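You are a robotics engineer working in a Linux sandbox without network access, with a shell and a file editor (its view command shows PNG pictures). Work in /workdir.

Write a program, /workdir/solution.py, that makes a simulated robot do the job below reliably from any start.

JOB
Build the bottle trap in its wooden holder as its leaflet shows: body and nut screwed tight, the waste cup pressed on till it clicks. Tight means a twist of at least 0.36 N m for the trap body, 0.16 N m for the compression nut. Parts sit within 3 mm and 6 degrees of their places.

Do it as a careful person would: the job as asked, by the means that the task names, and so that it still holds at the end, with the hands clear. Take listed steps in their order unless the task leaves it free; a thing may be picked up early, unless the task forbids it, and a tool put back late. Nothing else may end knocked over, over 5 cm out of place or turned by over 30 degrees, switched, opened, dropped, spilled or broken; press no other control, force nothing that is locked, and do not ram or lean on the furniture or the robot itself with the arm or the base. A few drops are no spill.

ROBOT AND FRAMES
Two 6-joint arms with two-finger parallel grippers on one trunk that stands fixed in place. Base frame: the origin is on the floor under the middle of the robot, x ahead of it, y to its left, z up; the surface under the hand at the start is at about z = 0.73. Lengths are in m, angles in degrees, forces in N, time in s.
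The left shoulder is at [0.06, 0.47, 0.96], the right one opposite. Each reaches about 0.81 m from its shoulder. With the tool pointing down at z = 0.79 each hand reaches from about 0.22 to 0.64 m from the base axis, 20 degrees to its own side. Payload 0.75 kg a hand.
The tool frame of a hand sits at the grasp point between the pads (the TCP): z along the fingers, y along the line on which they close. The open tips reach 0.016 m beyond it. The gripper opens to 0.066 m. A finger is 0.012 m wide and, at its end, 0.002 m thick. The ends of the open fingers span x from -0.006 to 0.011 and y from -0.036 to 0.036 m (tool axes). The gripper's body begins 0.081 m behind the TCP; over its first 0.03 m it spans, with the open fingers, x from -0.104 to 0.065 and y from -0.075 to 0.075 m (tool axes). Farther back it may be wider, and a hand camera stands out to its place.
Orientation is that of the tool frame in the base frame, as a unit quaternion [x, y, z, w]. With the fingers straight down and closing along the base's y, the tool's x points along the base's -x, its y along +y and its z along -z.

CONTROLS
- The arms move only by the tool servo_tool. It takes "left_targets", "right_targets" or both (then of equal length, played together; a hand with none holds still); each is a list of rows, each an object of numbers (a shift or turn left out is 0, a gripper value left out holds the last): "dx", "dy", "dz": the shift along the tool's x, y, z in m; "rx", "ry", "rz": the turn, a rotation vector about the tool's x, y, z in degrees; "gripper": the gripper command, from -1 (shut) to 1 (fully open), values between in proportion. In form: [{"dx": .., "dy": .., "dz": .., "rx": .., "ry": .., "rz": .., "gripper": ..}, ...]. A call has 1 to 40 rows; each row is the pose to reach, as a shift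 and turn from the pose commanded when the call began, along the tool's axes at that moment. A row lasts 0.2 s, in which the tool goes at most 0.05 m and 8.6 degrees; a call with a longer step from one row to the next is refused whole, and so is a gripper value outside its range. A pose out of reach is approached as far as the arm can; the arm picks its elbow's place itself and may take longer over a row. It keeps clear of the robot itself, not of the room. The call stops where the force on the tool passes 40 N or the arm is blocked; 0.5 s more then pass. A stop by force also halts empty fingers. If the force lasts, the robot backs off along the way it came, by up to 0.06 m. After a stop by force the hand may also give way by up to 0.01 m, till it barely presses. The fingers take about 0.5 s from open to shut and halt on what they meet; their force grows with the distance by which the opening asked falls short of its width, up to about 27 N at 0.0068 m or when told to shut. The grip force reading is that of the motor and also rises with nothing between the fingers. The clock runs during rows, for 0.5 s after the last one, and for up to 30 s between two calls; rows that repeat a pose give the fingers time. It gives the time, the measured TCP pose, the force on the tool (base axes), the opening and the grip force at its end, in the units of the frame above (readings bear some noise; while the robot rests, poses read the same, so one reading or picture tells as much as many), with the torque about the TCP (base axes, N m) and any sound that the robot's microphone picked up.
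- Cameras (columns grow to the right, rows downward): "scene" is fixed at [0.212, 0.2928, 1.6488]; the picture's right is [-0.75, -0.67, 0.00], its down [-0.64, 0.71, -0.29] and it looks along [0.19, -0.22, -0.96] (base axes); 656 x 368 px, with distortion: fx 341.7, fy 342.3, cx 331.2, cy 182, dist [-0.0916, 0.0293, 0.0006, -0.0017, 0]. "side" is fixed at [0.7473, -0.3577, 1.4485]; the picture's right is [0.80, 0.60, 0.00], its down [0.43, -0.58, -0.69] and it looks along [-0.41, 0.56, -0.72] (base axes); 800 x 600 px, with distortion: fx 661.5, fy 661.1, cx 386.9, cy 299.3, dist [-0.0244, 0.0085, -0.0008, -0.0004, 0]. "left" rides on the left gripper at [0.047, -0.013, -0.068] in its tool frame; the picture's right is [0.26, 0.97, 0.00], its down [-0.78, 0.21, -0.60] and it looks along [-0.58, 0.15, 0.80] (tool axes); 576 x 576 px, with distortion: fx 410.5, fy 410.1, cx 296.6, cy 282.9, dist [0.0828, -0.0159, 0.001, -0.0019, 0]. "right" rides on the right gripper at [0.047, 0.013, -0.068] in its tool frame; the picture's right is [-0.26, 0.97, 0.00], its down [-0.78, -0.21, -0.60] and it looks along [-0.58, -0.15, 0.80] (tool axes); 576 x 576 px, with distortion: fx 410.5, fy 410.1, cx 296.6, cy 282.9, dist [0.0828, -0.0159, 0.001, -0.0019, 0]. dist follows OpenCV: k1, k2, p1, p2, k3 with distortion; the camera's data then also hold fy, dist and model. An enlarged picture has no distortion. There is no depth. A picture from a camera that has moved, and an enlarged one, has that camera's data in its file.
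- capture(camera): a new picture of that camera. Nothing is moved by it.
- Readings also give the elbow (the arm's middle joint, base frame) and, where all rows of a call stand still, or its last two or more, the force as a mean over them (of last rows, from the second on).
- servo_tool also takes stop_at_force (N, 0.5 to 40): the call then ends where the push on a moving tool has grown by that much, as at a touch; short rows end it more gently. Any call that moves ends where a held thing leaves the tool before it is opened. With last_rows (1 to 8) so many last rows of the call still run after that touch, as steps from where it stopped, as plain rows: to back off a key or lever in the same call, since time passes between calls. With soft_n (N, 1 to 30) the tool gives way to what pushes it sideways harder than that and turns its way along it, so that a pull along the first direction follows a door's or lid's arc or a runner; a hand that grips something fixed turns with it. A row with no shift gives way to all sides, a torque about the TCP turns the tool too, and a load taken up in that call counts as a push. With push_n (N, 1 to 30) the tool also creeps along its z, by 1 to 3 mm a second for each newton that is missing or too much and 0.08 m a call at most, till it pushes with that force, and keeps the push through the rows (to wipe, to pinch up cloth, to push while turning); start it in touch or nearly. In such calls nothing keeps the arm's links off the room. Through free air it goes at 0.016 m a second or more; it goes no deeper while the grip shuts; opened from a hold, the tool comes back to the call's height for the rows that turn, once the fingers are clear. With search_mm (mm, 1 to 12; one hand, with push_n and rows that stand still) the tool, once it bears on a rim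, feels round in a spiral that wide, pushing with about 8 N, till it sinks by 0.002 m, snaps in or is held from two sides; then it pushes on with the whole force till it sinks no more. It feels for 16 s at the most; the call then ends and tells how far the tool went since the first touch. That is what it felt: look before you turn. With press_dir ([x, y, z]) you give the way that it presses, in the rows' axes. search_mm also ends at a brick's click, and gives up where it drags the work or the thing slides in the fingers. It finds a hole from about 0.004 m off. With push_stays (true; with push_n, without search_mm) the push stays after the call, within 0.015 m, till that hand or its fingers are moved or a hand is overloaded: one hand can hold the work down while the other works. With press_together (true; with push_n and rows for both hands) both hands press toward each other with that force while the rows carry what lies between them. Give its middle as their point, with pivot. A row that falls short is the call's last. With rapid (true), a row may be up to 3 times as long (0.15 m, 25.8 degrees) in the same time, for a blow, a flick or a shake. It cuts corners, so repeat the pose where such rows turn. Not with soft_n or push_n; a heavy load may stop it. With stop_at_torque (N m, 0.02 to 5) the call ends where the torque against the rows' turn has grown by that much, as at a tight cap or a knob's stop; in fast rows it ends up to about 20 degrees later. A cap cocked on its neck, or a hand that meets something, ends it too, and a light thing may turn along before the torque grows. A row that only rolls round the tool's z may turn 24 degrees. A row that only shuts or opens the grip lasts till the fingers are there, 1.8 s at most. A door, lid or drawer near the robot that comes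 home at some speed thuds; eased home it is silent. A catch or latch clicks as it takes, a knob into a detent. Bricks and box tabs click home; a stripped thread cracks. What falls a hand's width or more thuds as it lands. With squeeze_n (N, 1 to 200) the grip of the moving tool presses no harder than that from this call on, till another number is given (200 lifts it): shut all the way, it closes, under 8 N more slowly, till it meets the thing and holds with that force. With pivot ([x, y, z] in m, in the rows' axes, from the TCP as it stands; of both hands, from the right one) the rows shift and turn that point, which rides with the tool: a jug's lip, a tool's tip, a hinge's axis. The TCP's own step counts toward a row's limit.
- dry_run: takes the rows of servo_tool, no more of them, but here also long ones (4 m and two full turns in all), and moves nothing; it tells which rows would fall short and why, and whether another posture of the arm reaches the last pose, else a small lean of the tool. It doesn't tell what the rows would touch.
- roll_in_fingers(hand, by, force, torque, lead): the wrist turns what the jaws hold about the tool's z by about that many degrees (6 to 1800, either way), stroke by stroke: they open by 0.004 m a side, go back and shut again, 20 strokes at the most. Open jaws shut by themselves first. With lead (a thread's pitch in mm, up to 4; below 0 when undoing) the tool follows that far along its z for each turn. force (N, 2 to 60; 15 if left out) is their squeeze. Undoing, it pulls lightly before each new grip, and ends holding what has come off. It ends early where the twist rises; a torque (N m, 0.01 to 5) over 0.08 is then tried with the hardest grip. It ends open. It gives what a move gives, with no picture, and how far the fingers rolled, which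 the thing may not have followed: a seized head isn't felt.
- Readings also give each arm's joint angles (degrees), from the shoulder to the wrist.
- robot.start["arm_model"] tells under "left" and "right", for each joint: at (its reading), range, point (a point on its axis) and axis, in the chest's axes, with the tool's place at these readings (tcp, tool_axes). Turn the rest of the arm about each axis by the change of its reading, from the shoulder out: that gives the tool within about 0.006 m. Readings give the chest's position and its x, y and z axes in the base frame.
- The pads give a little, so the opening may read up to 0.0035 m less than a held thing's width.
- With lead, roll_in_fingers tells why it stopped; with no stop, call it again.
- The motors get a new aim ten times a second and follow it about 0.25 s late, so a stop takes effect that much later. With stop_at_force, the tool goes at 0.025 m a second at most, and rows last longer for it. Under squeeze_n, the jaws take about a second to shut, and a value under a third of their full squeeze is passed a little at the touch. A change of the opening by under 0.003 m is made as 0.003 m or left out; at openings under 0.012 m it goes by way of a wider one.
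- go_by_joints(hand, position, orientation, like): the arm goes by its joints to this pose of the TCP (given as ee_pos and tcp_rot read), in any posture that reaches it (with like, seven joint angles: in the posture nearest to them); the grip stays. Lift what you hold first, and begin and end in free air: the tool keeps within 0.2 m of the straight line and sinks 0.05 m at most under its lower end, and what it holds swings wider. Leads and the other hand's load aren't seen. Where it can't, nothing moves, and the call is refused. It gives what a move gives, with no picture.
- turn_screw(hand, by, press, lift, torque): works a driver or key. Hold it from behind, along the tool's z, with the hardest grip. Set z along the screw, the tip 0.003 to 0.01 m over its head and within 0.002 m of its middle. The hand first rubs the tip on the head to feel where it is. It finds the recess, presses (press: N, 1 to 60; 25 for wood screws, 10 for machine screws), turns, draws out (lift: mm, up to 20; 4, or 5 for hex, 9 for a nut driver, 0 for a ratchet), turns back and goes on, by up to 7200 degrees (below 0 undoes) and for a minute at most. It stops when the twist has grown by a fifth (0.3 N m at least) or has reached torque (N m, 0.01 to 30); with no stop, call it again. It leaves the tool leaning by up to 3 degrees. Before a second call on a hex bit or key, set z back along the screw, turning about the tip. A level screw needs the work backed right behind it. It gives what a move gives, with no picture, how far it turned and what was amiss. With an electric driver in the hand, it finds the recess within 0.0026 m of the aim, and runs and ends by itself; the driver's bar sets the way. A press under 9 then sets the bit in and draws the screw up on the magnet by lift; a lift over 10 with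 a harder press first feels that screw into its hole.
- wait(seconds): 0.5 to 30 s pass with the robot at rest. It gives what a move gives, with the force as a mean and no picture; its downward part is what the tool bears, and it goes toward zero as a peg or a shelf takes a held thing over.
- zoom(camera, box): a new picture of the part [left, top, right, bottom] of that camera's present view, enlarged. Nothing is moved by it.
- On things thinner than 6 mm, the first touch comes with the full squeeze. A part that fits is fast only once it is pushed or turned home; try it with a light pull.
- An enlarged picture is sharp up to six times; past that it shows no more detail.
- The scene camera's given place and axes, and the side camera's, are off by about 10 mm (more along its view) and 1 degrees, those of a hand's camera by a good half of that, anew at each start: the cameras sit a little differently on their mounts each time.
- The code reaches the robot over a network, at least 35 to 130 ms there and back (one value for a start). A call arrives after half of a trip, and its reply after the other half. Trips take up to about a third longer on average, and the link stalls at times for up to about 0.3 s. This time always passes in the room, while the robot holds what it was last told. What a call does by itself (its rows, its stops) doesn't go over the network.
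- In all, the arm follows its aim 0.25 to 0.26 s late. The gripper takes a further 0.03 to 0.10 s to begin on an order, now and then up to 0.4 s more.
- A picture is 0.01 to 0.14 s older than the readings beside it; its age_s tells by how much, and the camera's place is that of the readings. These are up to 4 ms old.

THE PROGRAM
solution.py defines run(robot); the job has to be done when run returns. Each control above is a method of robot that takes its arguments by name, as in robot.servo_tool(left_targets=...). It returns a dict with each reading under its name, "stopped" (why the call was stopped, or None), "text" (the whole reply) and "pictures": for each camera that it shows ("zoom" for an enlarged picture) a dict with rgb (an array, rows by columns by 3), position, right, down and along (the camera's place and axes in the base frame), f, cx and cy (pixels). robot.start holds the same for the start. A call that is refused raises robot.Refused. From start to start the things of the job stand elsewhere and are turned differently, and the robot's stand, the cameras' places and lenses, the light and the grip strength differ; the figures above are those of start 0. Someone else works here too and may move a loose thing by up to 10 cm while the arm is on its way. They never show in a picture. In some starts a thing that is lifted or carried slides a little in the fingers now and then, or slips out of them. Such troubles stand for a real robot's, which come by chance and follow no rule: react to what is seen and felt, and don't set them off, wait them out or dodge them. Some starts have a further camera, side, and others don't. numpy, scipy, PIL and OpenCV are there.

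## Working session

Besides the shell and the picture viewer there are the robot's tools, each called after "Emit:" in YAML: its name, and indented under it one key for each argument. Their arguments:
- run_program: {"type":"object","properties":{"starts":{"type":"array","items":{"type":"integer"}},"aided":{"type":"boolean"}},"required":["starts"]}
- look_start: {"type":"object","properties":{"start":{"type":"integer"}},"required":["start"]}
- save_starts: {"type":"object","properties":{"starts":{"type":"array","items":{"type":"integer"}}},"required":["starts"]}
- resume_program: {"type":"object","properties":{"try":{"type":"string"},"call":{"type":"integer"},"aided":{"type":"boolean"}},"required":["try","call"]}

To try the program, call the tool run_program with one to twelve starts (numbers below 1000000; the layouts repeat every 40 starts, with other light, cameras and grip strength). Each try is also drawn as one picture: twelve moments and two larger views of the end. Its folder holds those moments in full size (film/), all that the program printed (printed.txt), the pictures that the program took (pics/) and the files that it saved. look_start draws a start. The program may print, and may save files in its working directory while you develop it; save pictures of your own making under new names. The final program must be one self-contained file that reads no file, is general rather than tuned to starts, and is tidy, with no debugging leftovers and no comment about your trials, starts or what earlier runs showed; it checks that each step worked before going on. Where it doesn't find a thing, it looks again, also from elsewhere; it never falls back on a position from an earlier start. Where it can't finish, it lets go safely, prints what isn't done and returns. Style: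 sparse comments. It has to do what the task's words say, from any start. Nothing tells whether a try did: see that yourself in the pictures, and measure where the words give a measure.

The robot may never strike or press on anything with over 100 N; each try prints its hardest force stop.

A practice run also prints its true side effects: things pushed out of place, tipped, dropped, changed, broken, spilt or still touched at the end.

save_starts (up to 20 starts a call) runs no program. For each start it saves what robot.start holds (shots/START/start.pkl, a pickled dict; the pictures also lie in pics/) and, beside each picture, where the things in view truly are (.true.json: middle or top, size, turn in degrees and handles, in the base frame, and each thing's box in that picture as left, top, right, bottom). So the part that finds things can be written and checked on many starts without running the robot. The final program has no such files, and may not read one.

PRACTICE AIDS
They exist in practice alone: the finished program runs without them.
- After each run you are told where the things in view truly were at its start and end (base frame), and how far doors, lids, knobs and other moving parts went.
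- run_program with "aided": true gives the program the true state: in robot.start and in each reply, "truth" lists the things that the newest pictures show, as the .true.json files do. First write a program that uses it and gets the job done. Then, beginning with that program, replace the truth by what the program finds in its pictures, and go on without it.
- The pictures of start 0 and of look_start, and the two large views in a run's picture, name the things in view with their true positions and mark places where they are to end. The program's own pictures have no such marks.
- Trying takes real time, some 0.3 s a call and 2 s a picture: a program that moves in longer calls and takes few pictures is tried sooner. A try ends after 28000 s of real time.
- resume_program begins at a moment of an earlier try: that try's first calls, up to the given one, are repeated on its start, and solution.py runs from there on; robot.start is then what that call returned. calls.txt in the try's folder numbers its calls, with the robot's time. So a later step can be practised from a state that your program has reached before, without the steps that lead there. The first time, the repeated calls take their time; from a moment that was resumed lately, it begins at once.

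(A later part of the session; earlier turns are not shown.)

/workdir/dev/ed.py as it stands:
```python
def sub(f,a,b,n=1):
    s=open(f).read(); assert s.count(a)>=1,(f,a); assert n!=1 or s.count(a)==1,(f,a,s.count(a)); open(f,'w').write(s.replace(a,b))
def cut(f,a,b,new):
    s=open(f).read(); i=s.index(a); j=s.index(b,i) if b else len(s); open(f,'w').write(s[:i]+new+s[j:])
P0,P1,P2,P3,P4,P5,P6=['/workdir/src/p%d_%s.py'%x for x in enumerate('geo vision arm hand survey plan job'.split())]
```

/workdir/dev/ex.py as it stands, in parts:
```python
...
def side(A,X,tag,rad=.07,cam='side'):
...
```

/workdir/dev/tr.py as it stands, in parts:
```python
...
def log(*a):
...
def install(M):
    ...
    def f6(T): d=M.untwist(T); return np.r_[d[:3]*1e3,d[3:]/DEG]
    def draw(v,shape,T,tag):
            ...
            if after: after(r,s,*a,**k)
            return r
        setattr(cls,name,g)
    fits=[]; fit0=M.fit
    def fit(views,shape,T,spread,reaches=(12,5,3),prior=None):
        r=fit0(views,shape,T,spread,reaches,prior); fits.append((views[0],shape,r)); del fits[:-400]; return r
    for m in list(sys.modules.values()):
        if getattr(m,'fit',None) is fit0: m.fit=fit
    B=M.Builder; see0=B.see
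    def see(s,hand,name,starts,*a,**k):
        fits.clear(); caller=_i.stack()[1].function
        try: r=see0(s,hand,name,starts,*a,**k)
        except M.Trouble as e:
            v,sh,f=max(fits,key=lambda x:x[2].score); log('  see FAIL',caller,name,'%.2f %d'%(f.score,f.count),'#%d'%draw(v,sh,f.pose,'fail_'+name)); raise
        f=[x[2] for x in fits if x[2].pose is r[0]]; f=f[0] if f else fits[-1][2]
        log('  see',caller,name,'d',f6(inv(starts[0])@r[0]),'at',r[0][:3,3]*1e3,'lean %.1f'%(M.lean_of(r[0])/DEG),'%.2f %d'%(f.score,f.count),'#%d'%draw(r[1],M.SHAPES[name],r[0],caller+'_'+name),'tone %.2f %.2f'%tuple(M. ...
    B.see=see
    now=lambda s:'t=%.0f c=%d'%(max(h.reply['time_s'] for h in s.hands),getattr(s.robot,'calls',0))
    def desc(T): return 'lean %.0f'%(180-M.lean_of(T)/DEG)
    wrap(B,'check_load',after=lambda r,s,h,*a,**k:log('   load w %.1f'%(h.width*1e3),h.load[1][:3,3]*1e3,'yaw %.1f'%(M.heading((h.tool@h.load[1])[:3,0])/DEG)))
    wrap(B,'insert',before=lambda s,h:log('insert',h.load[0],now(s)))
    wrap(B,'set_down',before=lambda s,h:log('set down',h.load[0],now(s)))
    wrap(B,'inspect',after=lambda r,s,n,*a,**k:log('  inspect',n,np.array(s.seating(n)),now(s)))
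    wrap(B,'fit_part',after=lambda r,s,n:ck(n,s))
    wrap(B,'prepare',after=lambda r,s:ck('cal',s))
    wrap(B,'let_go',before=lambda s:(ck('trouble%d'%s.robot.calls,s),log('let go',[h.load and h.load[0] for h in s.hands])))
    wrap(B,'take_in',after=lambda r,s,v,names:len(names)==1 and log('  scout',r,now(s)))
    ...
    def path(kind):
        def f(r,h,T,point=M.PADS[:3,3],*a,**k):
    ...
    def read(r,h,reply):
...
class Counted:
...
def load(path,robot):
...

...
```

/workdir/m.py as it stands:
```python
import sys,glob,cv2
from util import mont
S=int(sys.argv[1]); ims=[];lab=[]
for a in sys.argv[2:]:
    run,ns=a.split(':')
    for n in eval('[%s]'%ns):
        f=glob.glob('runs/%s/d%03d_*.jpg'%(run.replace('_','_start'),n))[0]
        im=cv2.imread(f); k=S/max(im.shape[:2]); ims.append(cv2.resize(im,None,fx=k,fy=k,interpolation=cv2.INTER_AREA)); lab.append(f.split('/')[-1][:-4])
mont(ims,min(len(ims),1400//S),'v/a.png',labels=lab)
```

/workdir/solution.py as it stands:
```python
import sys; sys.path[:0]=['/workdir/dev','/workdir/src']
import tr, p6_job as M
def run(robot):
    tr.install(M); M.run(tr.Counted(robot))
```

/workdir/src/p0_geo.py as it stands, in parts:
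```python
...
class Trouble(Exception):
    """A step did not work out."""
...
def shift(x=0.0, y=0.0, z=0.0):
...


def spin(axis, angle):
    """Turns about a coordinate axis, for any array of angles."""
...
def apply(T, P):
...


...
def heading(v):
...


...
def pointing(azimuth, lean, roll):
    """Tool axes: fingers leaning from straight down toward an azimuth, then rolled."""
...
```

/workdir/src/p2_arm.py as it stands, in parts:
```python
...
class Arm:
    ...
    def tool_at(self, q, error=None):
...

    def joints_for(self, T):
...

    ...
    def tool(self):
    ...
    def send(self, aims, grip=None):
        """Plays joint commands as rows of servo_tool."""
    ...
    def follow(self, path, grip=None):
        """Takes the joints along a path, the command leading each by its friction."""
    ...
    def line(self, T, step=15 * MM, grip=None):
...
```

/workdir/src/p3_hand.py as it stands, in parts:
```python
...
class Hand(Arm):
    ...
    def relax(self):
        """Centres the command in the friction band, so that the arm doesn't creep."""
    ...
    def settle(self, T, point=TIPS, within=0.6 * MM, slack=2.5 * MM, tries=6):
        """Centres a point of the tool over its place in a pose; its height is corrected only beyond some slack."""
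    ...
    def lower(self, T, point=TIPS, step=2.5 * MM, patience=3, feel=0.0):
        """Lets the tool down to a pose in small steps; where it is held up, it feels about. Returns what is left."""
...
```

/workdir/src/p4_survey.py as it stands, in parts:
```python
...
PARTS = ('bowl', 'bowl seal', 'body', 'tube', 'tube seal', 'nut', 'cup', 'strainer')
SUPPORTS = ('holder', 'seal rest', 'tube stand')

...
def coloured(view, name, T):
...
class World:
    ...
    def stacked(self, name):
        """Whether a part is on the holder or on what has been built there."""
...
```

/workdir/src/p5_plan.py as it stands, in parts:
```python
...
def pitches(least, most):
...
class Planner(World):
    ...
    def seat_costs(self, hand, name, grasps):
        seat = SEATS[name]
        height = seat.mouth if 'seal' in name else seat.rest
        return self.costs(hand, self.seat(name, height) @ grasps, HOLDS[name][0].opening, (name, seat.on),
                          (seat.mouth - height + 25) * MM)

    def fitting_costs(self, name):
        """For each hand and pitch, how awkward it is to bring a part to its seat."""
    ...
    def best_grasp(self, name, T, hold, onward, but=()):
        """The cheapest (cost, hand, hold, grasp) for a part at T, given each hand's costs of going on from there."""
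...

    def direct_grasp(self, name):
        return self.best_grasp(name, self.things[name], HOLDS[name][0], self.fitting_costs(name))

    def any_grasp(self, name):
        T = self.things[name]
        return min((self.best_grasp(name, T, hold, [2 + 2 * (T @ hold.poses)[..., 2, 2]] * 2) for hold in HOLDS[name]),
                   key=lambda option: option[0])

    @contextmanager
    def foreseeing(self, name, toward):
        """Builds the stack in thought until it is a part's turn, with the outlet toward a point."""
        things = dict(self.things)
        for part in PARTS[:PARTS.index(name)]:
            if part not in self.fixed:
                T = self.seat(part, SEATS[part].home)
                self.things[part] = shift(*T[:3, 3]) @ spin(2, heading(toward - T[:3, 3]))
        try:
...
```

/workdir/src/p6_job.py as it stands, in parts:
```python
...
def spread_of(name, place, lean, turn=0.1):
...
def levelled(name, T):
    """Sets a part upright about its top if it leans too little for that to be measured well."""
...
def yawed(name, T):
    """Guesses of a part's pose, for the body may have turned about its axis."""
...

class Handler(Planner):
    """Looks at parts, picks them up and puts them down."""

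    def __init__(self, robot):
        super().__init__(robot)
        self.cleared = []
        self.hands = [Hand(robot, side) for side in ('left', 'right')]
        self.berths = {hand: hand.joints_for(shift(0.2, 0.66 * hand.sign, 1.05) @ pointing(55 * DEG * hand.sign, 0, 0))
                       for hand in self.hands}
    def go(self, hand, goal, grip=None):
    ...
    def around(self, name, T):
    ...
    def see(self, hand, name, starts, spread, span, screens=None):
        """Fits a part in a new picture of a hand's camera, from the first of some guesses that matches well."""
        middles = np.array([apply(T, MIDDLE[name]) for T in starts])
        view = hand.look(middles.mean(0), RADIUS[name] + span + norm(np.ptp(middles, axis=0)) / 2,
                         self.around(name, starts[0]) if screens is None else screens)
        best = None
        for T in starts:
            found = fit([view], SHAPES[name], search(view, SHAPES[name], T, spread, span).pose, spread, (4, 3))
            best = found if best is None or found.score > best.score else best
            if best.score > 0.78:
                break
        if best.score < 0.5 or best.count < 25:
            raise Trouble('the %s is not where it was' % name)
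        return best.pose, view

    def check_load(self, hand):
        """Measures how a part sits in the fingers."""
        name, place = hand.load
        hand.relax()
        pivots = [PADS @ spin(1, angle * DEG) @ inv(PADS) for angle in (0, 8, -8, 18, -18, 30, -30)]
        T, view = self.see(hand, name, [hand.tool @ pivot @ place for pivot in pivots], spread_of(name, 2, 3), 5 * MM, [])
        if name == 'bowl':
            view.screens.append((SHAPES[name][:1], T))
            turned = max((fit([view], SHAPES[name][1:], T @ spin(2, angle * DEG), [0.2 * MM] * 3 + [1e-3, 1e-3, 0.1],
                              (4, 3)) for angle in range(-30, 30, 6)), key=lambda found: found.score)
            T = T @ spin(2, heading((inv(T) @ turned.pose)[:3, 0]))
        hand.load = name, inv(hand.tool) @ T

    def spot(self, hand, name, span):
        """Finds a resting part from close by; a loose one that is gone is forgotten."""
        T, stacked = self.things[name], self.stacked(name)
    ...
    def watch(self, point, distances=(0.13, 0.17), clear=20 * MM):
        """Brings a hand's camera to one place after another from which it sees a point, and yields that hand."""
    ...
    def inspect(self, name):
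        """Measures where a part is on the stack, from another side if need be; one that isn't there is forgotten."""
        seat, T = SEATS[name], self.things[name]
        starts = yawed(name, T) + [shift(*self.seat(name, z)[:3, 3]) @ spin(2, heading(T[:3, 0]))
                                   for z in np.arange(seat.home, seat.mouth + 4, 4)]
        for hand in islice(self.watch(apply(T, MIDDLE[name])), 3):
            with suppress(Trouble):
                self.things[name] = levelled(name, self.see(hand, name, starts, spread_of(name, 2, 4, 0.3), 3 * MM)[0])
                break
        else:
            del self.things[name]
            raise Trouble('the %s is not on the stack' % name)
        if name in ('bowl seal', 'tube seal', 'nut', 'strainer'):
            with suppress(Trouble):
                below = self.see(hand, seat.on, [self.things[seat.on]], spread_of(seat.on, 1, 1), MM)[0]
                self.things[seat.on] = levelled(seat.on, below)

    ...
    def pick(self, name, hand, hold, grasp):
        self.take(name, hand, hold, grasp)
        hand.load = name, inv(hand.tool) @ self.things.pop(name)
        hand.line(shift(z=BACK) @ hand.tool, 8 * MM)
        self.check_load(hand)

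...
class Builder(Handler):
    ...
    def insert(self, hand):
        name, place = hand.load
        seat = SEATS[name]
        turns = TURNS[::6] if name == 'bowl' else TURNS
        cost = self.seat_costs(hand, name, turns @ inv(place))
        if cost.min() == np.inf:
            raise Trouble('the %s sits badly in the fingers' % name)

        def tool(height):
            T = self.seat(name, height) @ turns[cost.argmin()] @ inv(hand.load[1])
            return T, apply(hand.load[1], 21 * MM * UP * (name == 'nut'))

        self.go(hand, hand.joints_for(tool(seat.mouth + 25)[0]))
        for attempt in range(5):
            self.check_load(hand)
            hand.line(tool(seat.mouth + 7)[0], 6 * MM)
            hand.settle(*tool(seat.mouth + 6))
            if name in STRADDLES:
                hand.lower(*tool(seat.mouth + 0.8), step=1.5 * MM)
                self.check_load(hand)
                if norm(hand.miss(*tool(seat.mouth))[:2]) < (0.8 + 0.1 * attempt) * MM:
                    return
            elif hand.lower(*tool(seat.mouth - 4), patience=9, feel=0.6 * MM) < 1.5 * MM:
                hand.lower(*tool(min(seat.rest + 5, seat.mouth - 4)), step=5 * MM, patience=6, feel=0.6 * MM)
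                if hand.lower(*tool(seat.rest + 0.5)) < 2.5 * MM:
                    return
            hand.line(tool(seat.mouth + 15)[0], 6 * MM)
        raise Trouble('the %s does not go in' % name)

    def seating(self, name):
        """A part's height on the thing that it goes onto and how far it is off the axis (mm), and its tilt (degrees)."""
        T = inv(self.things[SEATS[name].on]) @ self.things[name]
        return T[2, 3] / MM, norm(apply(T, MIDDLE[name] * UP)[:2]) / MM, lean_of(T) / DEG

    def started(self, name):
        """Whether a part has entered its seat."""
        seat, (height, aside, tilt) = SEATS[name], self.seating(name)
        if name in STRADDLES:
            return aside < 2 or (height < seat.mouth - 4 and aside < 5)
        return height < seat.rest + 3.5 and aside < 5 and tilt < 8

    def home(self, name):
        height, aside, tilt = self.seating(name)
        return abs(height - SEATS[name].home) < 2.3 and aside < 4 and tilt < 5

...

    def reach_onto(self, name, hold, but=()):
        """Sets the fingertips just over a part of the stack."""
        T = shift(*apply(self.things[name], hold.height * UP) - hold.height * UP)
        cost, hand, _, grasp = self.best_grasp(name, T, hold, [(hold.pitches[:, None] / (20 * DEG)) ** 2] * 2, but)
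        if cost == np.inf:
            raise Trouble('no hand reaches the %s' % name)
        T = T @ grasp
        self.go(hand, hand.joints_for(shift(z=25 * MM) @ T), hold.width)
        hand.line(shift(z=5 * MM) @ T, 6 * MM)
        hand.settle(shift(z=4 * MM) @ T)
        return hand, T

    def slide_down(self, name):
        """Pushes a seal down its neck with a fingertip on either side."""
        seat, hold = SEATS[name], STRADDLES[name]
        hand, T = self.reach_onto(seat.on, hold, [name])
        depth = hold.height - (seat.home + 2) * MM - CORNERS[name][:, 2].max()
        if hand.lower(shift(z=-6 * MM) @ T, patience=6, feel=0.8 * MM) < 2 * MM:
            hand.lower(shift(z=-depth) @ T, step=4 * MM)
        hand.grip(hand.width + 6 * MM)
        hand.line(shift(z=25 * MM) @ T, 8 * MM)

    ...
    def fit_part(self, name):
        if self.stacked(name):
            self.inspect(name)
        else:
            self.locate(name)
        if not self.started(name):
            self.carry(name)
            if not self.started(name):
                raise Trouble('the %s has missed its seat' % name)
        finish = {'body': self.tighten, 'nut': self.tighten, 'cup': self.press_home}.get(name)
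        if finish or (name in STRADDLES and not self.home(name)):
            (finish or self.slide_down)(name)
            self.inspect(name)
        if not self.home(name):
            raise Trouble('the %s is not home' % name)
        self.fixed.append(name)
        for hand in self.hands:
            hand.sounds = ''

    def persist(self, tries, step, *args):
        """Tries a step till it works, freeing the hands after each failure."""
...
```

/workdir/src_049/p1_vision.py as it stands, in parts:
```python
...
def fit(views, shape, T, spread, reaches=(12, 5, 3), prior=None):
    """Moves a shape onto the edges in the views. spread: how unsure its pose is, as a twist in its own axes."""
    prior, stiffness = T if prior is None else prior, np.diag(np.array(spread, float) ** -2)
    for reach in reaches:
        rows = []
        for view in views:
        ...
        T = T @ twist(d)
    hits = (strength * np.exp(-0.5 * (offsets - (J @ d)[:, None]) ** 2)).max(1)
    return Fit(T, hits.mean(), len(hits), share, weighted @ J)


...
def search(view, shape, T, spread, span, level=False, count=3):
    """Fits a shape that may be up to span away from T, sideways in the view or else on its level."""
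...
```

View /workdir/v/a.png

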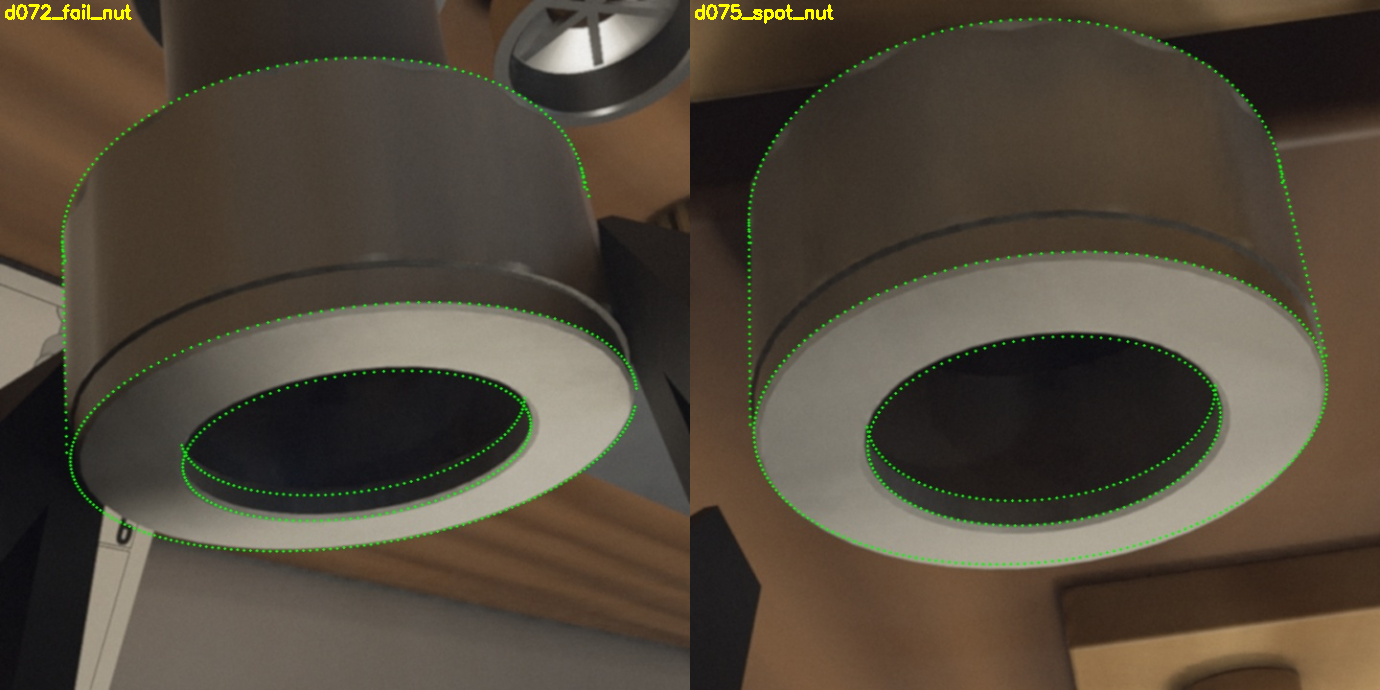

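```bash
cd /workdir && python - <<'E'
import sys; sys.path.insert(0,'dev')
from ed import *
sub(P1,"    hits = (strength * np.exp(-0.5 * (offsets - (J @ d)[:, None]) ** 2)).max(1)\n",
"    leeway = np.maximum(1, 0.15 * MM * norm(J[:, :3], axis=1))[:, None]\n    hits = (strength * np.exp(-0.5 * ((offsets - (J @ d)[:, None]) / leeway) ** 2)).max(1)\n")
sub(P6,'''class Handler(Planner):''','''def cocked(name, T):
    """Guesses for a part that hangs aslant on a rim, given its level pose there."""
    rim = 0.8 * CORNERS[name][:, 1].max()
    return [T @ turn @ shift(rim) @ spin(1, -angle * DEG) @ shift(-rim - 0.1 * angle * MM) @ inv(turn)
            for angle in (10, 22) for turn in TURNS[::4]]


class Handler(Planner):''')
cut(P6,"        best = None\n        for T in starts:","    def check_load",'''        best = 0.5, None
        for T in starts:
            found = fit([view], SHAPES[name], search(view, SHAPES[name], T, spread, span).pose, spread, (4, 3))
            worth = found.score * min(1, found.share / 0.25) * (name not in SEALS or coloured(view, name, found.pose))
            best = max(best, (worth, found.pose), key=lambda match: match[0])
            if worth > 0.8:
                break
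        if best[1] is None:
            raise Trouble('the %s is not where it was' % name)
        return best[1], view

''')
sub(P4,"SUPPORTS = (","SEALS = ('bowl seal', 'tube seal')\nSUPPORTS = (")
sub(P6,'''        hand.load = name, inv(hand.tool) @ T

''','''        hand.load = name, inv(hand.tool) @ T
        return view

''')
sub(P6,'''        starts = yawed(name, T) + [shift(*self.seat(name, z)[:3, 3]) @ spin(2, heading(T[:3, 0]))
                                   for z in np.arange(seat.home, seat.mouth + 4, 4)]
        for hand in islice(self.watch(apply(T, MIDDLE[name])), 3):
''','''        level = [shift(*self.seat(name, z)[:3, 3]) @ spin(2, heading(T[:3, 0]))
                 for z in np.linspace(seat.home, seat.mouth, int(seat.mouth - seat.home) // 4 + 2)]
        starts = yawed(name, T) + level + cocked(name, level[-1])
        for hand in islice(self.watch(apply(T, MIDDLE[name])), 3):
''')
sub(P6,'''        hand.load = name, inv(hand.tool) @ self.things.pop(name)
        hand.line(shift(z=BACK) @ hand.tool, 8 * MM)
''','''        way = self.things[name][:3, 2] if self.stacked(name) else UP
        hand.load = name, inv(hand.tool) @ self.things.pop(name)
        hand.line(shift(*BACK * way) @ hand.tool, 8 * MM)
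''')
cut(P6,"        self.go(hand, hand.joints_for(tool(seat.mouth + 25)[0]))","    def seating(",'''        self.go(hand, hand.joints_for(tool(seat.mouth + 25)[0]))
        for _ in range(4):
            self.check_load(hand)
            hand.line(tool(seat.mouth + 7)[0], 6 * MM)
            hand.settle(*tool(seat.mouth + 6))
            if self.hover(hand, tool, seat) if name in SEALS else self.feel_in(hand, tool, seat):
                return
            hand.line(tool(seat.mouth + 15)[0], 6 * MM)
        raise Trouble('the %s does not go in' % name)

    def feel_in(self, hand, tool, seat):
        if hand.lower(*tool(seat.mouth - 4), patience=9, feel=0.6 * MM) > 1.5 * MM:
            return False
        hand.lower(*tool(min(seat.rest + 5, seat.mouth - 4)), step=5 * MM, patience=6, feel=0.6 * MM)
        return hand.lower(*tool(seat.rest + 0.5)) < 2.5 * MM

    def hover(self, hand, tool, seat):
        """Centres a seal just over its neck, by pictures that show both, so that it can drop on."""
        for attempt in range(6):
            view = self.check_load(hand)
            neck = self.things[seat.on]
            view.screens += [(SHAPES[hand.load[0]], hand.tool @ hand.load[1])] + self.around(seat.on, neck)
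            found = fit([view], SHAPES[seat.on], neck, spread_of(seat.on, 0.8, 0.3))
            if found.score > 0.5:
                self.things[seat.on] = levelled(seat.on, found.pose)
            miss = hand.miss(*tool(seat.mouth))
            if miss[2] < 3 * MM and norm(miss[:2]) < (0.4 + 0.05 * attempt) * MM:
                return True
            hand.settle(*tool(seat.mouth + 1.8), within=0.3 * MM, slack=1.2 * MM)
        return False

''')
sub(P6,'''        if name in STRADDLES:
            return aside < 2 or (height < seat.mouth - 4 and aside < 5)
''','''        if name in SEALS:
            return aside < 4 if height < seat.mouth - 12 else aside < 2 and tilt < 11
''')
sub(P6,"(name in STRADDLES and not self.home(name))","(name in SEALS and not self.home(name))")
sub(P5,"height = seat.mouth if 'seal' in name else seat.rest","height = seat.mouth if name in SEALS else seat.rest")
cut(P5,"    def direct_grasp(","    @contextmanager",'''    def grasp_on(self, name, hold, onward):
        """The best grasp on a part where it is; one that hangs on the stack is taken by its highest side."""
        T = self.things[name]
        if not self.stacked(name):
            return self.best_grasp(name, T, hold, onward)
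        heights = (T @ hold.poses @ PADS)[..., 2, 3]
        return self.best_grasp(name, T, hold, [cost + (heights.max(1, keepdims=True) - heights) / MM for cost in onward],
                               [SEATS[name].on])

    def direct_grasp(self, name):
        return self.grasp_on(name, HOLDS[name][0], self.fitting_costs(name))

    def any_grasp(self, name):
        return min((self.grasp_on(name, hold, [2 + 2 * (self.things[name] @ hold.poses)[..., 2, 2]] * 2)
                    for hold in HOLDS[name]), key=lambda option: option[0])

''')
cut(P6,"    def reach_onto(","        if cost == np.inf:\n            raise Trouble('no hand reaches",'''    def reach_onto(self, name, hold, askew=0, but=()):
        """Sets the fingertips just over a part of the stack. askew: a cost for each way to turn them."""
        T = shift(*apply(self.things[name], hold.height * UP) - hold.height * UP)
        cost, hand, _, grasp = self.best_grasp(name, T, hold, [askew + (hold.pitches[:, None] / (20 * DEG)) ** 2] * 2, but)
''')
sub(P6,'''        """Pushes a seal down its neck with a fingertip on either side."""
        seat, hold = SEATS[name], STRADDLES[name]
        hand, T = self.reach_onto(seat.on, hold, [name])
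''','''        """Pushes a seal down its neck with a fingertip on either side, one of them where it is highest."""
        seat, hold = SEATS[name], STRADDLES[name]
        askew = 40 * np.abs(hold.poses[..., :2, 0] @ self.things[name][:2, 2])
        hand, T = self.reach_onto(seat.on, hold, askew, [name])
''')
# dataset logging
sub('dev/tr.py',"""            v,sh,f=max(fits,key=lambda x:x[2].score); log(""","""            v,sh,f=max(fits,key=lambda x:x[2].score); keep(v,name,caller,starts,a,None); log(""")
sub('dev/tr.py',"        log('  see',caller,name,'d',","        keep(r[1],name,caller,starts,a,r[0])\n        log('  see',caller,name,'d',")
sub('dev/tr.py',"'%.2f %d'%(f.score,f.count),'#%d'%draw(r[1]","'%.2f %d sh %.2f'%(f.score,f.count,f.share),'#%d'%draw(r[1]")
sub('dev/tr.py',"    B=M.Builder; see0=B.see\n","""    B=M.Builder; see0=B.see
    def keep(v,name,caller,starts,a,T):
        names={id(sh):n for n,sh in M.SHAPES.items()}
        pickle.dump(dict(jpg=cv2.imencode('.jpg',v.rgb,[cv2.IMWRITE_JPEG_QUALITY,97])[1],camera=v.camera,f=v.f,centre=v.centre,backdrop=v.backdrop,screens=[(names.get(id(sh),sh),P) for sh,P in v.screens],name=name,caller=caller,starts=starts,args=a[:2],T=T,n=CNT[0]+1),open('sees.pkl','ab'))
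    fit1=fit
    def hover_fit(views,shape,T,*a,**k):
        r=fit1(views,shape,T,*a,**k)
        if _i.stack()[1].function=='hover': log('   neck d',f6(inv(T)@r.pose),'top',M.apply(r.pose,[0,0,shape[0].top])*1e3,'%.2f %d'%(r.score,r.count),'#%d'%draw(views[0],shape,r.pose,'neck'))
        return r
    M.fit=hover_fit
""")
sub('dev/tr.py',"fits.clear(); caller=_i.stack()[1].function","fits.clear(); caller=sys._getframe(1).f_code.co_name")
sub('dev/tr.py',"if _i.stack()[1].function=='hover'","if sys._getframe(1).f_code.co_name=='hover'")
sub('dev/tr.py',"del fits[:-400]","del fits[:-900]")
E
cat > dev/res.py <<'E'
import sys; sys.path[:0]=['/workdir/dev','/workdir/src']
import tr, p6_job as M
def run(robot):
    tr.install(M); robot=tr.Counted(robot); robot.calls=CALL
    job=tr.load('/workdir/runs/CKPT.pkl',robot)
    if TROUBLE: job.persist(2,job.let_go)
    for name in [n for n in M.PARTS if n not in job.fixed][:COUNT]:
        if not job.persist(TRIES,job.fit_part,name): print('failed',name); break
E
cat > R.sh <<'E'
#!/bin/bash
# R.sh RUN CKPT COUNT TRIES : writes a resuming solution.py and tells the call
c=$(grep "^checkpoint $2 call" runs/$1/log.txt | tail -1 | awk '{print $NF}')
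t=0; [[ "$2" == trouble* ]] && t=1
sed "s#CKPT#$1/$2#; s/CALL/$c/; s/TROUBLE/$t/; s/COUNT/${3:-8}/; s/TRIES/${4:-4}/" dev/res.py > solution.py; echo call $c
E
chmod +x R.sh; ./R.sh 052_start12 trouble501 2 3; python -c "
import sys; sys.path[:0]=['dev','src']
import tr,p6_job"
```

```text
call 501
```

Emit:
resume_program:
  try: "052_start12"
  call: 501

```text
start 12: the program ran to its end; ended at 1417 s after 391 calls; force stops 0; side effects: none; picture: runs/053_start12/film.png
truly, at the start (base frame, m): trap bowl middle [0.578, 0.06, 0.76], turned 135.0 degrees; bowl seal middle [0.258, 0.005, 0.746], turned -85.0 degrees; inlet tube middle [0.387, 0.014, 0.79], turned 54.0 degrees; tube seal middle [0.265, -0.075, 0.747], turned -85.0 degrees; basket strainer middle [0.311, 0.22, 0.744], turned 167.0 degrees; trap body middle [0.593, 0.217, 0.756], turned -99.0 degrees; compression nut middle [0.607, -0.125, 0.742], turned 150.0 degrees; waste cup middle [0.454, 0.191, 0.749], turned -55.0 degrees; seal rest middle [0.261, -0.03, 0.737], turned 5.0 degrees; tube stand middle [0.525, -0.085, 0.747], turned -90.0 degrees; soap tank middle [0.31, 0.36, 0.753], turned -90.0 degrees; drip dish middle [0.395, 0.36, 0.738], turned -90.0 degrees; bristle head middle [0.49, 0.36, 0.749], turned -90.0 degrees
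truly, at the end (base frame, m): trap bowl middle [0.435, 0.04, 0.768], turned 86.0 degrees; bowl seal middle [0.435, 0.04, 0.784], turned -3.0 degrees; inlet tube middle [0.436, 0.04, 0.853], turned -11.0 degrees; tube seal middle [0.435, 0.04, 0.872], turned -73.0 degrees; basket strainer middle [0.311, 0.22, 0.744], turned 167.0 degrees; trap body middle [0.426, 0.047, 0.826], turned 144.0 degrees; compression nut middle [0.435, 0.04, 0.867], turned 20.0 degrees; waste cup middle [0.454, 0.191, 0.749], turned -55.0 degrees; tube stand middle [0.525, -0.085, 0.747], turned -90.0 degrees; seal rest middle [0.261, -0.03, 0.737], turned 5.0 degrees; plate divider middle [0.375, -0.53, 0.778], turned -90.0 degrees; drip dish middle [0.395, 0.36, 0.738], turned -90.0 degrees; bristle head middle [0.49, 0.36, 0.749], turned -90.0 degrees; trap leaflet middle [0.774, 0.04, 0.863], turned -90.0 degrees; plate divider middle [0.415, -0.53, 0.778], turned -90.0 degrees; soap tank middle [0.31, 0.36, 0.753], turned -90.0 degrees
Trouble: the tube seal is not on the stack
```

```bash
cd /workdir && grep -v "^survey missing set()\|^   load\|^checkpoint\|^let go" runs/053_start12/log.txt | cut -c1-190 | head -48; python m.py 460 053_12:1,2,3,4,5,6
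```

```text
    grip 66.0 -> 66.0 0N
  see FAIL inspect tube seal 0.80 40 #1
  see FAIL inspect tube seal 0.89 27 #2
  see FAIL inspect tube seal 0.91 20 #3
   !! inspect: the tube seal is not on the stack
    grip 66.0 -> 66.0 0N
survey missing {'tube seal'} t=882 c=525
  see FAIL inspect tube seal 0.54 267 #4
  see FAIL inspect tube seal 0.44 127 #5
  see inspect tube seal d [  2.4  -1.1  29.9 -22.6 -17.1  -1.1] at [454.9  17.9 899.4] lean 28.3 0.60 377 sh 0.84 #6 tone 0.06 -1.01
  see inspect tube d [-0.4  0.1 -0.  -0.   0.1 -0. ] at [454.9  20.9 801.4] lean 0.1 0.63 348 sh 0.68 #7 tone -0.15 -0.31
  inspect tube seal [98.   1.9 28.3] t=924 c=537
take tube seal left w 4 lean 29 [42.4 37.8 64.6 24.9 64.7  9. ] t=924 c=537
  see spot tube seal d [-2.3  1.   2.8 -2.2  1.1 -0. ] at [455.6  21.3 900.8] lean 29.4 0.92 395 sh 0.88 #8 tone -0.16 -1.01
  see spot tube seal d [-0.1  0.1  0.  -0.1  0.1 -0. ] at [455.7  21.5 900.7] lean 29.5 0.92 322 sh 0.72 #9 tone -0.40 -0.94
    settle (-0.8 0.6 -1.5)
    lower (-0.1 0.3 -0.9)
    settle (-0.1 0.3 -0.1)
    grip 0.0 -> 3.7 33N
  see check_load tube seal d [ 0.2 -0.4 -0.7  0.9  0.7  0. ] at [468.8  38.6 938.9] lean 28.6 0.90 224 sh 0.50 #10 tone -0.44 -0.90
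insert tube seal t=949 c=551
  see check_load tube seal d [-0.  -0.2  0.2 -0.2 -0.2  0. ] at [454.5  21.5 930.7] lean 0.1 0.86 224 sh 0.50 #11 tone -0.46 -0.96
    settle (0.0 0.5 0.4)
  see check_load tube seal d [-0.   0.   0.   0.  -0.1  0. ] at [454.7  21.6 911.7] lean 0.1 0.91 225 sh 0.50 #12 tone -0.30 -0.99
   neck d [-0.9 -0.4 -0.6 -0.1  0.1  0. ] top [454.5  21.4 905.8] 0.70 148 #13
    settle (0.2 0.5 0.3) (-0.2 0.6 -2.4) (-0.5 0.4 -2.5) (-0.5 0.3 -2.4) (-1.1 -0.0 -2.3) (-1.2 -0.2 -2.1)
  see check_load tube seal d [ 0.   0.  -0.1  0.  -0.   0. ] at [453.8  21.5 905.5] lean 0.0 0.91 225 sh 0.50 #14 tone -0.30 -0.99
   neck d [-0.9 -0.3 -0.2 -0.2  0.5 -0. ] top [454.5  21.3 905.6] 0.76 178 #15
    settle (0.3 0.8 -1.6) (0.8 0.5 -1.7) (0.0 -0.4 -1.6) (-0.3 -1.1 -1.6) (-0.0 -0.4 -1.4) (1.1 0.5 -0.3)
  see check_load tube seal d [ 0.  -0.  -0.  -0.  -0.1  0. ] at [455.3  22.1 905.3] lean 0.1 0.91 225 sh 0.50 #16 tone -0.26 -1.00
   neck d [-1.  -0.4  0.2 -0.2  0.3 -0. ] top [454.3  21.6 905.8] 0.76 185 #17
    settle (-0.2 -0.5 2.6) (0.5 0.1 -1.0) (-1.0 0.1 -1.7) (0.1 0.5 -1.8) (0.7 0.9 0.8) (0.6 -1.2 3.3)
  see check_load tube seal d [-0.  -0.   0.  -0.1 -0.  -0. ] at [455.   20.1 911.2] lean 0.6 0.90 225 sh 0.50 #18 tone -0.29 -0.98
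   neck d [-0.6 -0.1  0.1 -0.2  0.6  0. ] top [454.7  21.3 905.9] 0.75 148 #19
    settle (0.1 -0.2 2.0) (-0.1 0.1 -0.6)
  see check_load tube seal d [ 0.   0.  -0.1  0.  -0.   0. ] at [454.2  22.1 907.2] lean 0.3 0.91 225 sh 0.50 #20 tone -0.29 -1.00
   neck d [-0.9 -0.4 -0.2 -0.1  0.5 -0. ] top [454.6  21.3 905.7] 0.73 179 #21
    settle (-0.3 0.8 -0.8) (-1.3 -0.0 -1.0) (-1.3 -0.1 -0.9) (-0.8 0.2 -0.6) (0.3 0.7 -0.5) (0.0 -0.7 -1.7)
  see check_load tube seal d [ 0. -0.  0. -0. -0. -0.] at [454.7  20.6 905.8] lean 0.3 0.91 225 sh 0.50 #22 tone -0.32 -1.01
   neck d [-0.7 -0.1  0.  -0.1  0.2 -0. ] top [454.6  21.5 905.7] 0.70 163 #23
    settle (0.7 0.4 -1.7) (-0.4 -0.2 -0.9) (0.5 0.2 0.2) (0.1 -0.5 0.1) (-1.5 0.9 -1.5) (0.9 -2.3 1.6)
  see check_load tube seal d [-0.  -0.1  0.1 -0.1 -0.   0. ] at [456.1  23.5 920.8] lean 0.4 0.89 225 sh 0.50 #24 tone -0.38 -0.98
    settle (0.1 -0.2 0.8)
  see check_load tube seal d [ 0.  0. -0.  0. -0.  0.] at [454.   21.9 910.8] lean 0.4 0.91 226 sh 0.50 #25 tone -0.25 -0.99
   neck d [ 0.  -0.4 -0.  -0.1 -0.   0. ] top [454.4  21.5 905.7] 0.76 140 #26
    settle (-0.1 0.2 0.2)
  see check_load tube seal d [ 0.  0. -0.  0. -0. -0.] at [454.9  22.4 908. ] lean 0.1 0.91 226 sh 0.50 #27 tone -0.32 -0.97
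   neck d [-0.7  0.1  0.4  0.1  0.2 -0. ] top [454.3  21.7 906.1] 0.71 162 #28
```

View /workdir/v/a.png

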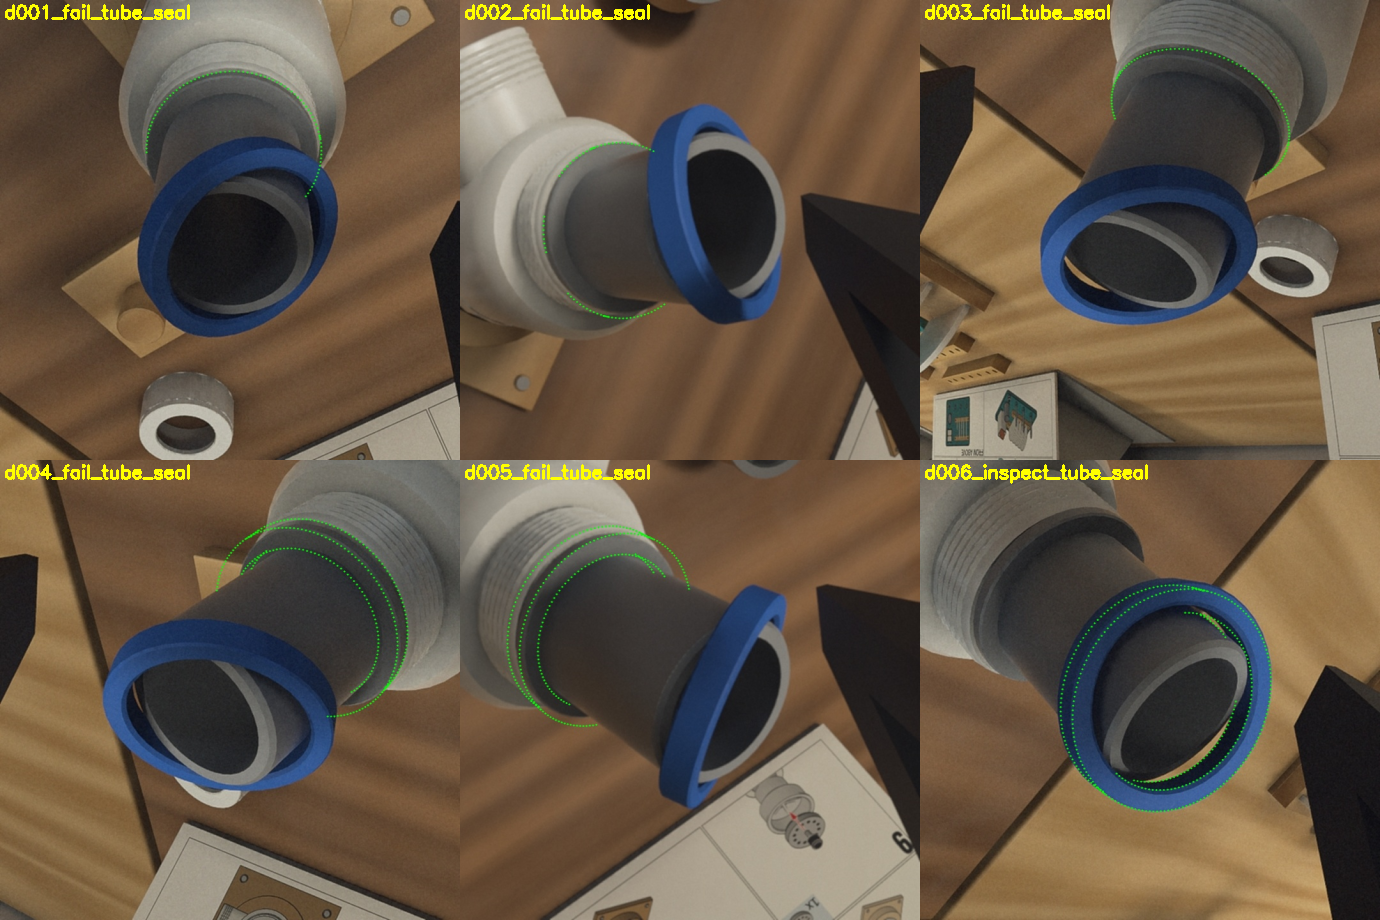

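```bash
cd /workdir && grep -v "^survey missing set()\|^   load\|^checkpoint\|^let go" runs/053_start12/log.txt | cut -c1-170 | sed -n '49,200p' | grep -v "^    [slg]" | head -50; ls -la runs/053_start12/sees.pkl; df -h . | tail -1
```

```text
  see check_load tube seal d [ 0.   0.  -0.   0.   0.1 -0. ] at [454.4  21.9 907. ] lean 0.4 0.91 225 sh 0.50 #29 tone -0.22 -1.00
   neck d [-0.5 -0.1 -0.4 -0.1  0.4 -0. ] top [454.5  21.4 905.7] 0.72 175 #30
  see check_load tube seal d [ 0.   0.  -0.   0.1 -0.   0. ] at [453.9  22.2 904.8] lean 0.4 0.91 225 sh 0.50 #31 tone -0.26 -0.99
   neck d [-0.5 -0.1 -0.1 -0.2  0.4 -0. ] top [454.8  21.4 905.6] 0.75 189 #32
  see check_load tube seal d [-0.  0. -0.  0.  0. -0.] at [453.8  23.3 906. ] lean 0.3 0.91 225 sh 0.50 #33 tone -0.40 -1.00
   neck d [-0.6 -0.6  0.1 -0.3  0.4 -0. ] top [454.7  21.3 905.7] 0.76 194 #34
  see check_load tube seal d [-0.  0. -0. -0.  0. -0.] at [454.8  22.3 906. ] lean 0.2 0.91 225 sh 0.50 #35 tone -0.25 -1.01
   neck d [-0.9 -0.4  0.1 -0.2  0.5 -0. ] top [454.6  21.2 905.8] 0.75 184 #36
  see check_load tube seal d [-0.  -0.1  0.1 -0.1 -0.1  0. ] at [453.8  21.8 920.9] lean 0.3 0.88 226 sh 0.50 #37 tone -0.42 -0.97
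  see check_load tube seal d [ 0.  0.  0.  0. -0. -0.] at [455.4  21.3 909.9] lean 0.5 0.91 226 sh 0.50 #38 tone -0.24 -0.99
   neck d [-0.6 -0.5  0.  -0.1  0.1 -0. ] top [454.2  21.5 905.8] 0.75 144 #39
  see check_load tube seal d [ 0.   0.  -0.   0.1 -0.1  0. ] at [453.4  21.2 905.2] lean 0.1 0.90 226 sh 0.50 #40 tone -0.29 -0.98
   neck d [-0.2  0.2 -0.4 -0.2  0.4  0. ] top [454.8  21.2 905.4] 0.71 177 #41
  see check_load tube seal d [-0.   0.  -0.  -0.   0.1 -0. ] at [455.8  22.2 906.1] lean 0.5 0.92 225 sh 0.50 #42 tone -0.24 -1.01
   neck d [-1.  -0.1  0.4  0.1  0.3  0. ] top [454.4  21.6 905.8] 0.74 168 #43
  see check_load tube seal d [ 0.   0.  -0.1  0.1  0.1  0. ] at [453.9  22.3 905.4] lean 0.5 0.91 225 sh 0.50 #44 tone -0.23 -1.00
   neck d [-0.6  0.  -0.3 -0.2  0.5 -0. ] top [454.9  21.4 905.5] 0.75 186 #45
  see check_load tube seal d [ 0.  0. -0. -0. -0. -0.] at [454.8  22.1 905.9] lean 0.2 0.91 225 sh 0.50 #46 tone -0.29 -1.01
   neck d [-0.9 -0.5  0.2 -0.2  0.5 -0. ] top [454.7  21.3 905.7] 0.76 183 #47
  see check_load tube seal d [ 0.   0.  -0.   0.1 -0.   0. ] at [453.8  21.8 905.9] lean 0.3 0.90 225 sh 0.50 #48 tone -0.29 -0.99
   neck d [-0.9 -0.4 -0.1 -0.3  0.5 -0. ] top [454.7  21.4 905.6] 0.75 179 #49
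  see check_load tube seal d [-0.  -0.1  0.1 -0.2 -0.   0. ] at [455.5  22.5 919.9] lean 0.2 0.88 226 sh 0.50 #50 tone -0.33 -1.00
  see check_load tube seal d [-0.  0. -0.  0.  0.  0.] at [454.5  20.9 911.3] lean 0.3 0.92 226 sh 0.50 #51 tone -0.28 -0.98
   neck d [ 0.3 -0.   0.3 -0.  -0.4 -0. ] top [454.5  21.8 905.9] 0.70 152 #52
  see check_load tube seal d [ 0.   0.  -0.1  0.1 -0.   0. ] at [454.9  21.3 906.1] lean 0.3 0.90 226 sh 0.50 #53 tone -0.29 -0.99
   neck d [-0.2 -0.2 -0.2 -0.1  0.3  0. ] top [454.6  21.5 905.7] 0.71 163 #54
  see inspect tube seal d [ -0.1  -0.1 -37.   -0.3  -0.1   0. ] at [455.   21.4 869.1] lean 0.1 0.80 251 sh 0.61 #55 tone -0.15 -0.96
  see inspect tube d [-0.6 -0.1  0.4 -0.1  0.3 -0. ] at [454.3  22.  801.1] lean 0.3 0.73 282 sh 0.62 #56 tone -0.10 -0.31
  inspect tube seal [68.   0.4  0. ] t=1121 c=715
take nut right w 53 lean 30 [-38.3  60.1  55.5  27.3  42.8 -55.3] t=1127 c=722
  see spot nut d [-0.2  1.2  1.8 -0.3 -0.   0. ] at [ 626.2 -144.5  732. ] lean 0.4 0.67 455 sh 0.96 #57 tone 0.22 -0.24
  see spot nut d [ 0.1 -0.  -0.3 -0.1  0.5 -0. ] at [ 626.5 -144.5  731.7] lean 0.5 0.61 559 sh 1.00 #58 tone 0.32 -0.23
  see check_load nut d [-0.3  1.   0.2 -0.7  0.3  0. ] at [ 626.3 -141.8  777.2] lean 0.6 0.59 526 sh 0.94 #59 tone 0.18 -0.23
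insert nut t=1149 c=736
  see check_load nut d [ 0.1  0.  -0.2  0.4  0.2  0. ] at [454.3  21.2 908.1] lean 0.7 0.64 528 sh 0.95 #60 tone 0.55 -0.23
  see inspect nut d [-0.7  0.8  0.2  0.2  0.8 -0. ] at [453.7  22.  861. ] lean 0.7 0.67 330 sh 0.69 #61 tone 0.51 -0.23
  see inspect tube d [-0.2  0.9  0.2  0.8  0.3  0. ] at [455.4  22.1 801.3] lean 0.8 0.73 185 sh 0.38 #62 tone 0.23 -0.28
  inspect nut [59.7  1.   0. ] t=1178 c=758
  stroke nut left 180
take nut left w 53 lean 10 [ 53.3  52.6  39.6 -13.   89.   98.2] t=1178 c=758
  see spot nut d [ 0.1 -0.5 -0.6  0.2 -2.   0. ] at [454.4  21.9 860.3] lean 2.0 0.72 385 sh 0.69 #63 tone -0.03 -0.27
  see spot nut d [ 0.5  0.  -0.3  0.1  0.5 -0. ] at [454.2  21.5 860. ] lean 0.5 0.71 363 sh 0.65 #64 tone -0.07 -0.28
    wind 180.0 torques 0.08 0.10 0.06 0.06 0.04 0.03 0.04 0.03 0.05 0.05 0.05 0.01 w 51.8 F [ 2.  -1.4  1.4]
    wind 180.0 torques 0.04 0.04 0.05 0.03 0.03 0.04 0.05 0.02 0.08 0.00 0.05 -0.01 w 51.8 F [-19.2  19.6   0. ]
    wind 180.0 torques 0.06 0.08 0.06 0.07 0.06 0.06 0.05 0.02 0.05 0.03 -0.03 -0.02 w 51.5 F [-19.7  19.4  -5.7]
    wind 180.0 torques 0.08 0.09 0.04 0.06 0.09 0.07 0.07 0.06 0.07 0.10 0.09 0.05 w 51.5 F [-20.3  19.4   0.2]
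    wind 180.0 torques 0.05 0.08 0.02 0.07 0.01 0.02 0.02 -0.00 -0.01 0.03 0.08 0.26 w 51.2 F [-19.2  19.8  -0.3]
  see inspect nut d [ 0.8 -0.2  0.1 -0.2 -2.2  0. ] at [453.8  21.2 855.2] lean 2.2 0.69 317 sh 0.70 #65 tone 0.06 -0.24
  see inspect tube d [-0.3  0.8 -1.6  0.3  0.3 -0. ] at [454.8  21.7 799.7] lean 0.4 0.70 202 sh 0.44 #66 tone -0.11 -0.29
  inspect nut [55.5  0.8  0. ] t=1375 c=869
-rw-r--r-- 1 agent agent 5650181 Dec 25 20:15 runs/053_start12/sees.pkl
/dev/vda        252G  4.1G   78G   6% /
```

```bash
cd /workdir && cat > solution.py <<'E'
import sys; sys.path[:0]=['/workdir/dev','/workdir/src']
import tr, p6_job as M, numpy as np, pickle
from p6_job import *
def run(robot):
    job=tr.load('/workdir/runs/052_start12/trouble501.pkl',robot); h=job.hands[0]
    T=shift(.454,.021,.96)@pointing(-50*DEG,10*DEG,180*DEG)
    q=np.radians([50,40,60,5,70,0]); job.go(h,h.joints_for(h.tool_at(q))); h.relax(); print(h.tool[:3,3])
    out=[]
    for j in (0,1,2,3,4):
      for sg in (1,-1):
        rec=[]
        def note(tag): rec.append('%s%.3f/%.3f'%(tag,(h.aim[j]-q0[j])/DEG,(h.q[j]-q0[j])/DEG))
        q0=h.q.copy(); e=np.eye(6)[j]*sg
        h.follow([q0+e*.5*DEG]); note('F')
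        for k in range(6):
            h.send([h.aim+e*.03*DEG]); note('')
        h.read(robot.wait(seconds=2)); note('W')
        h.relax(); note('R')
        h.read(robot.wait(seconds=2)); note('W')
        print(j,sg,' '.join(rec))
E
```

```text
(no output)
```

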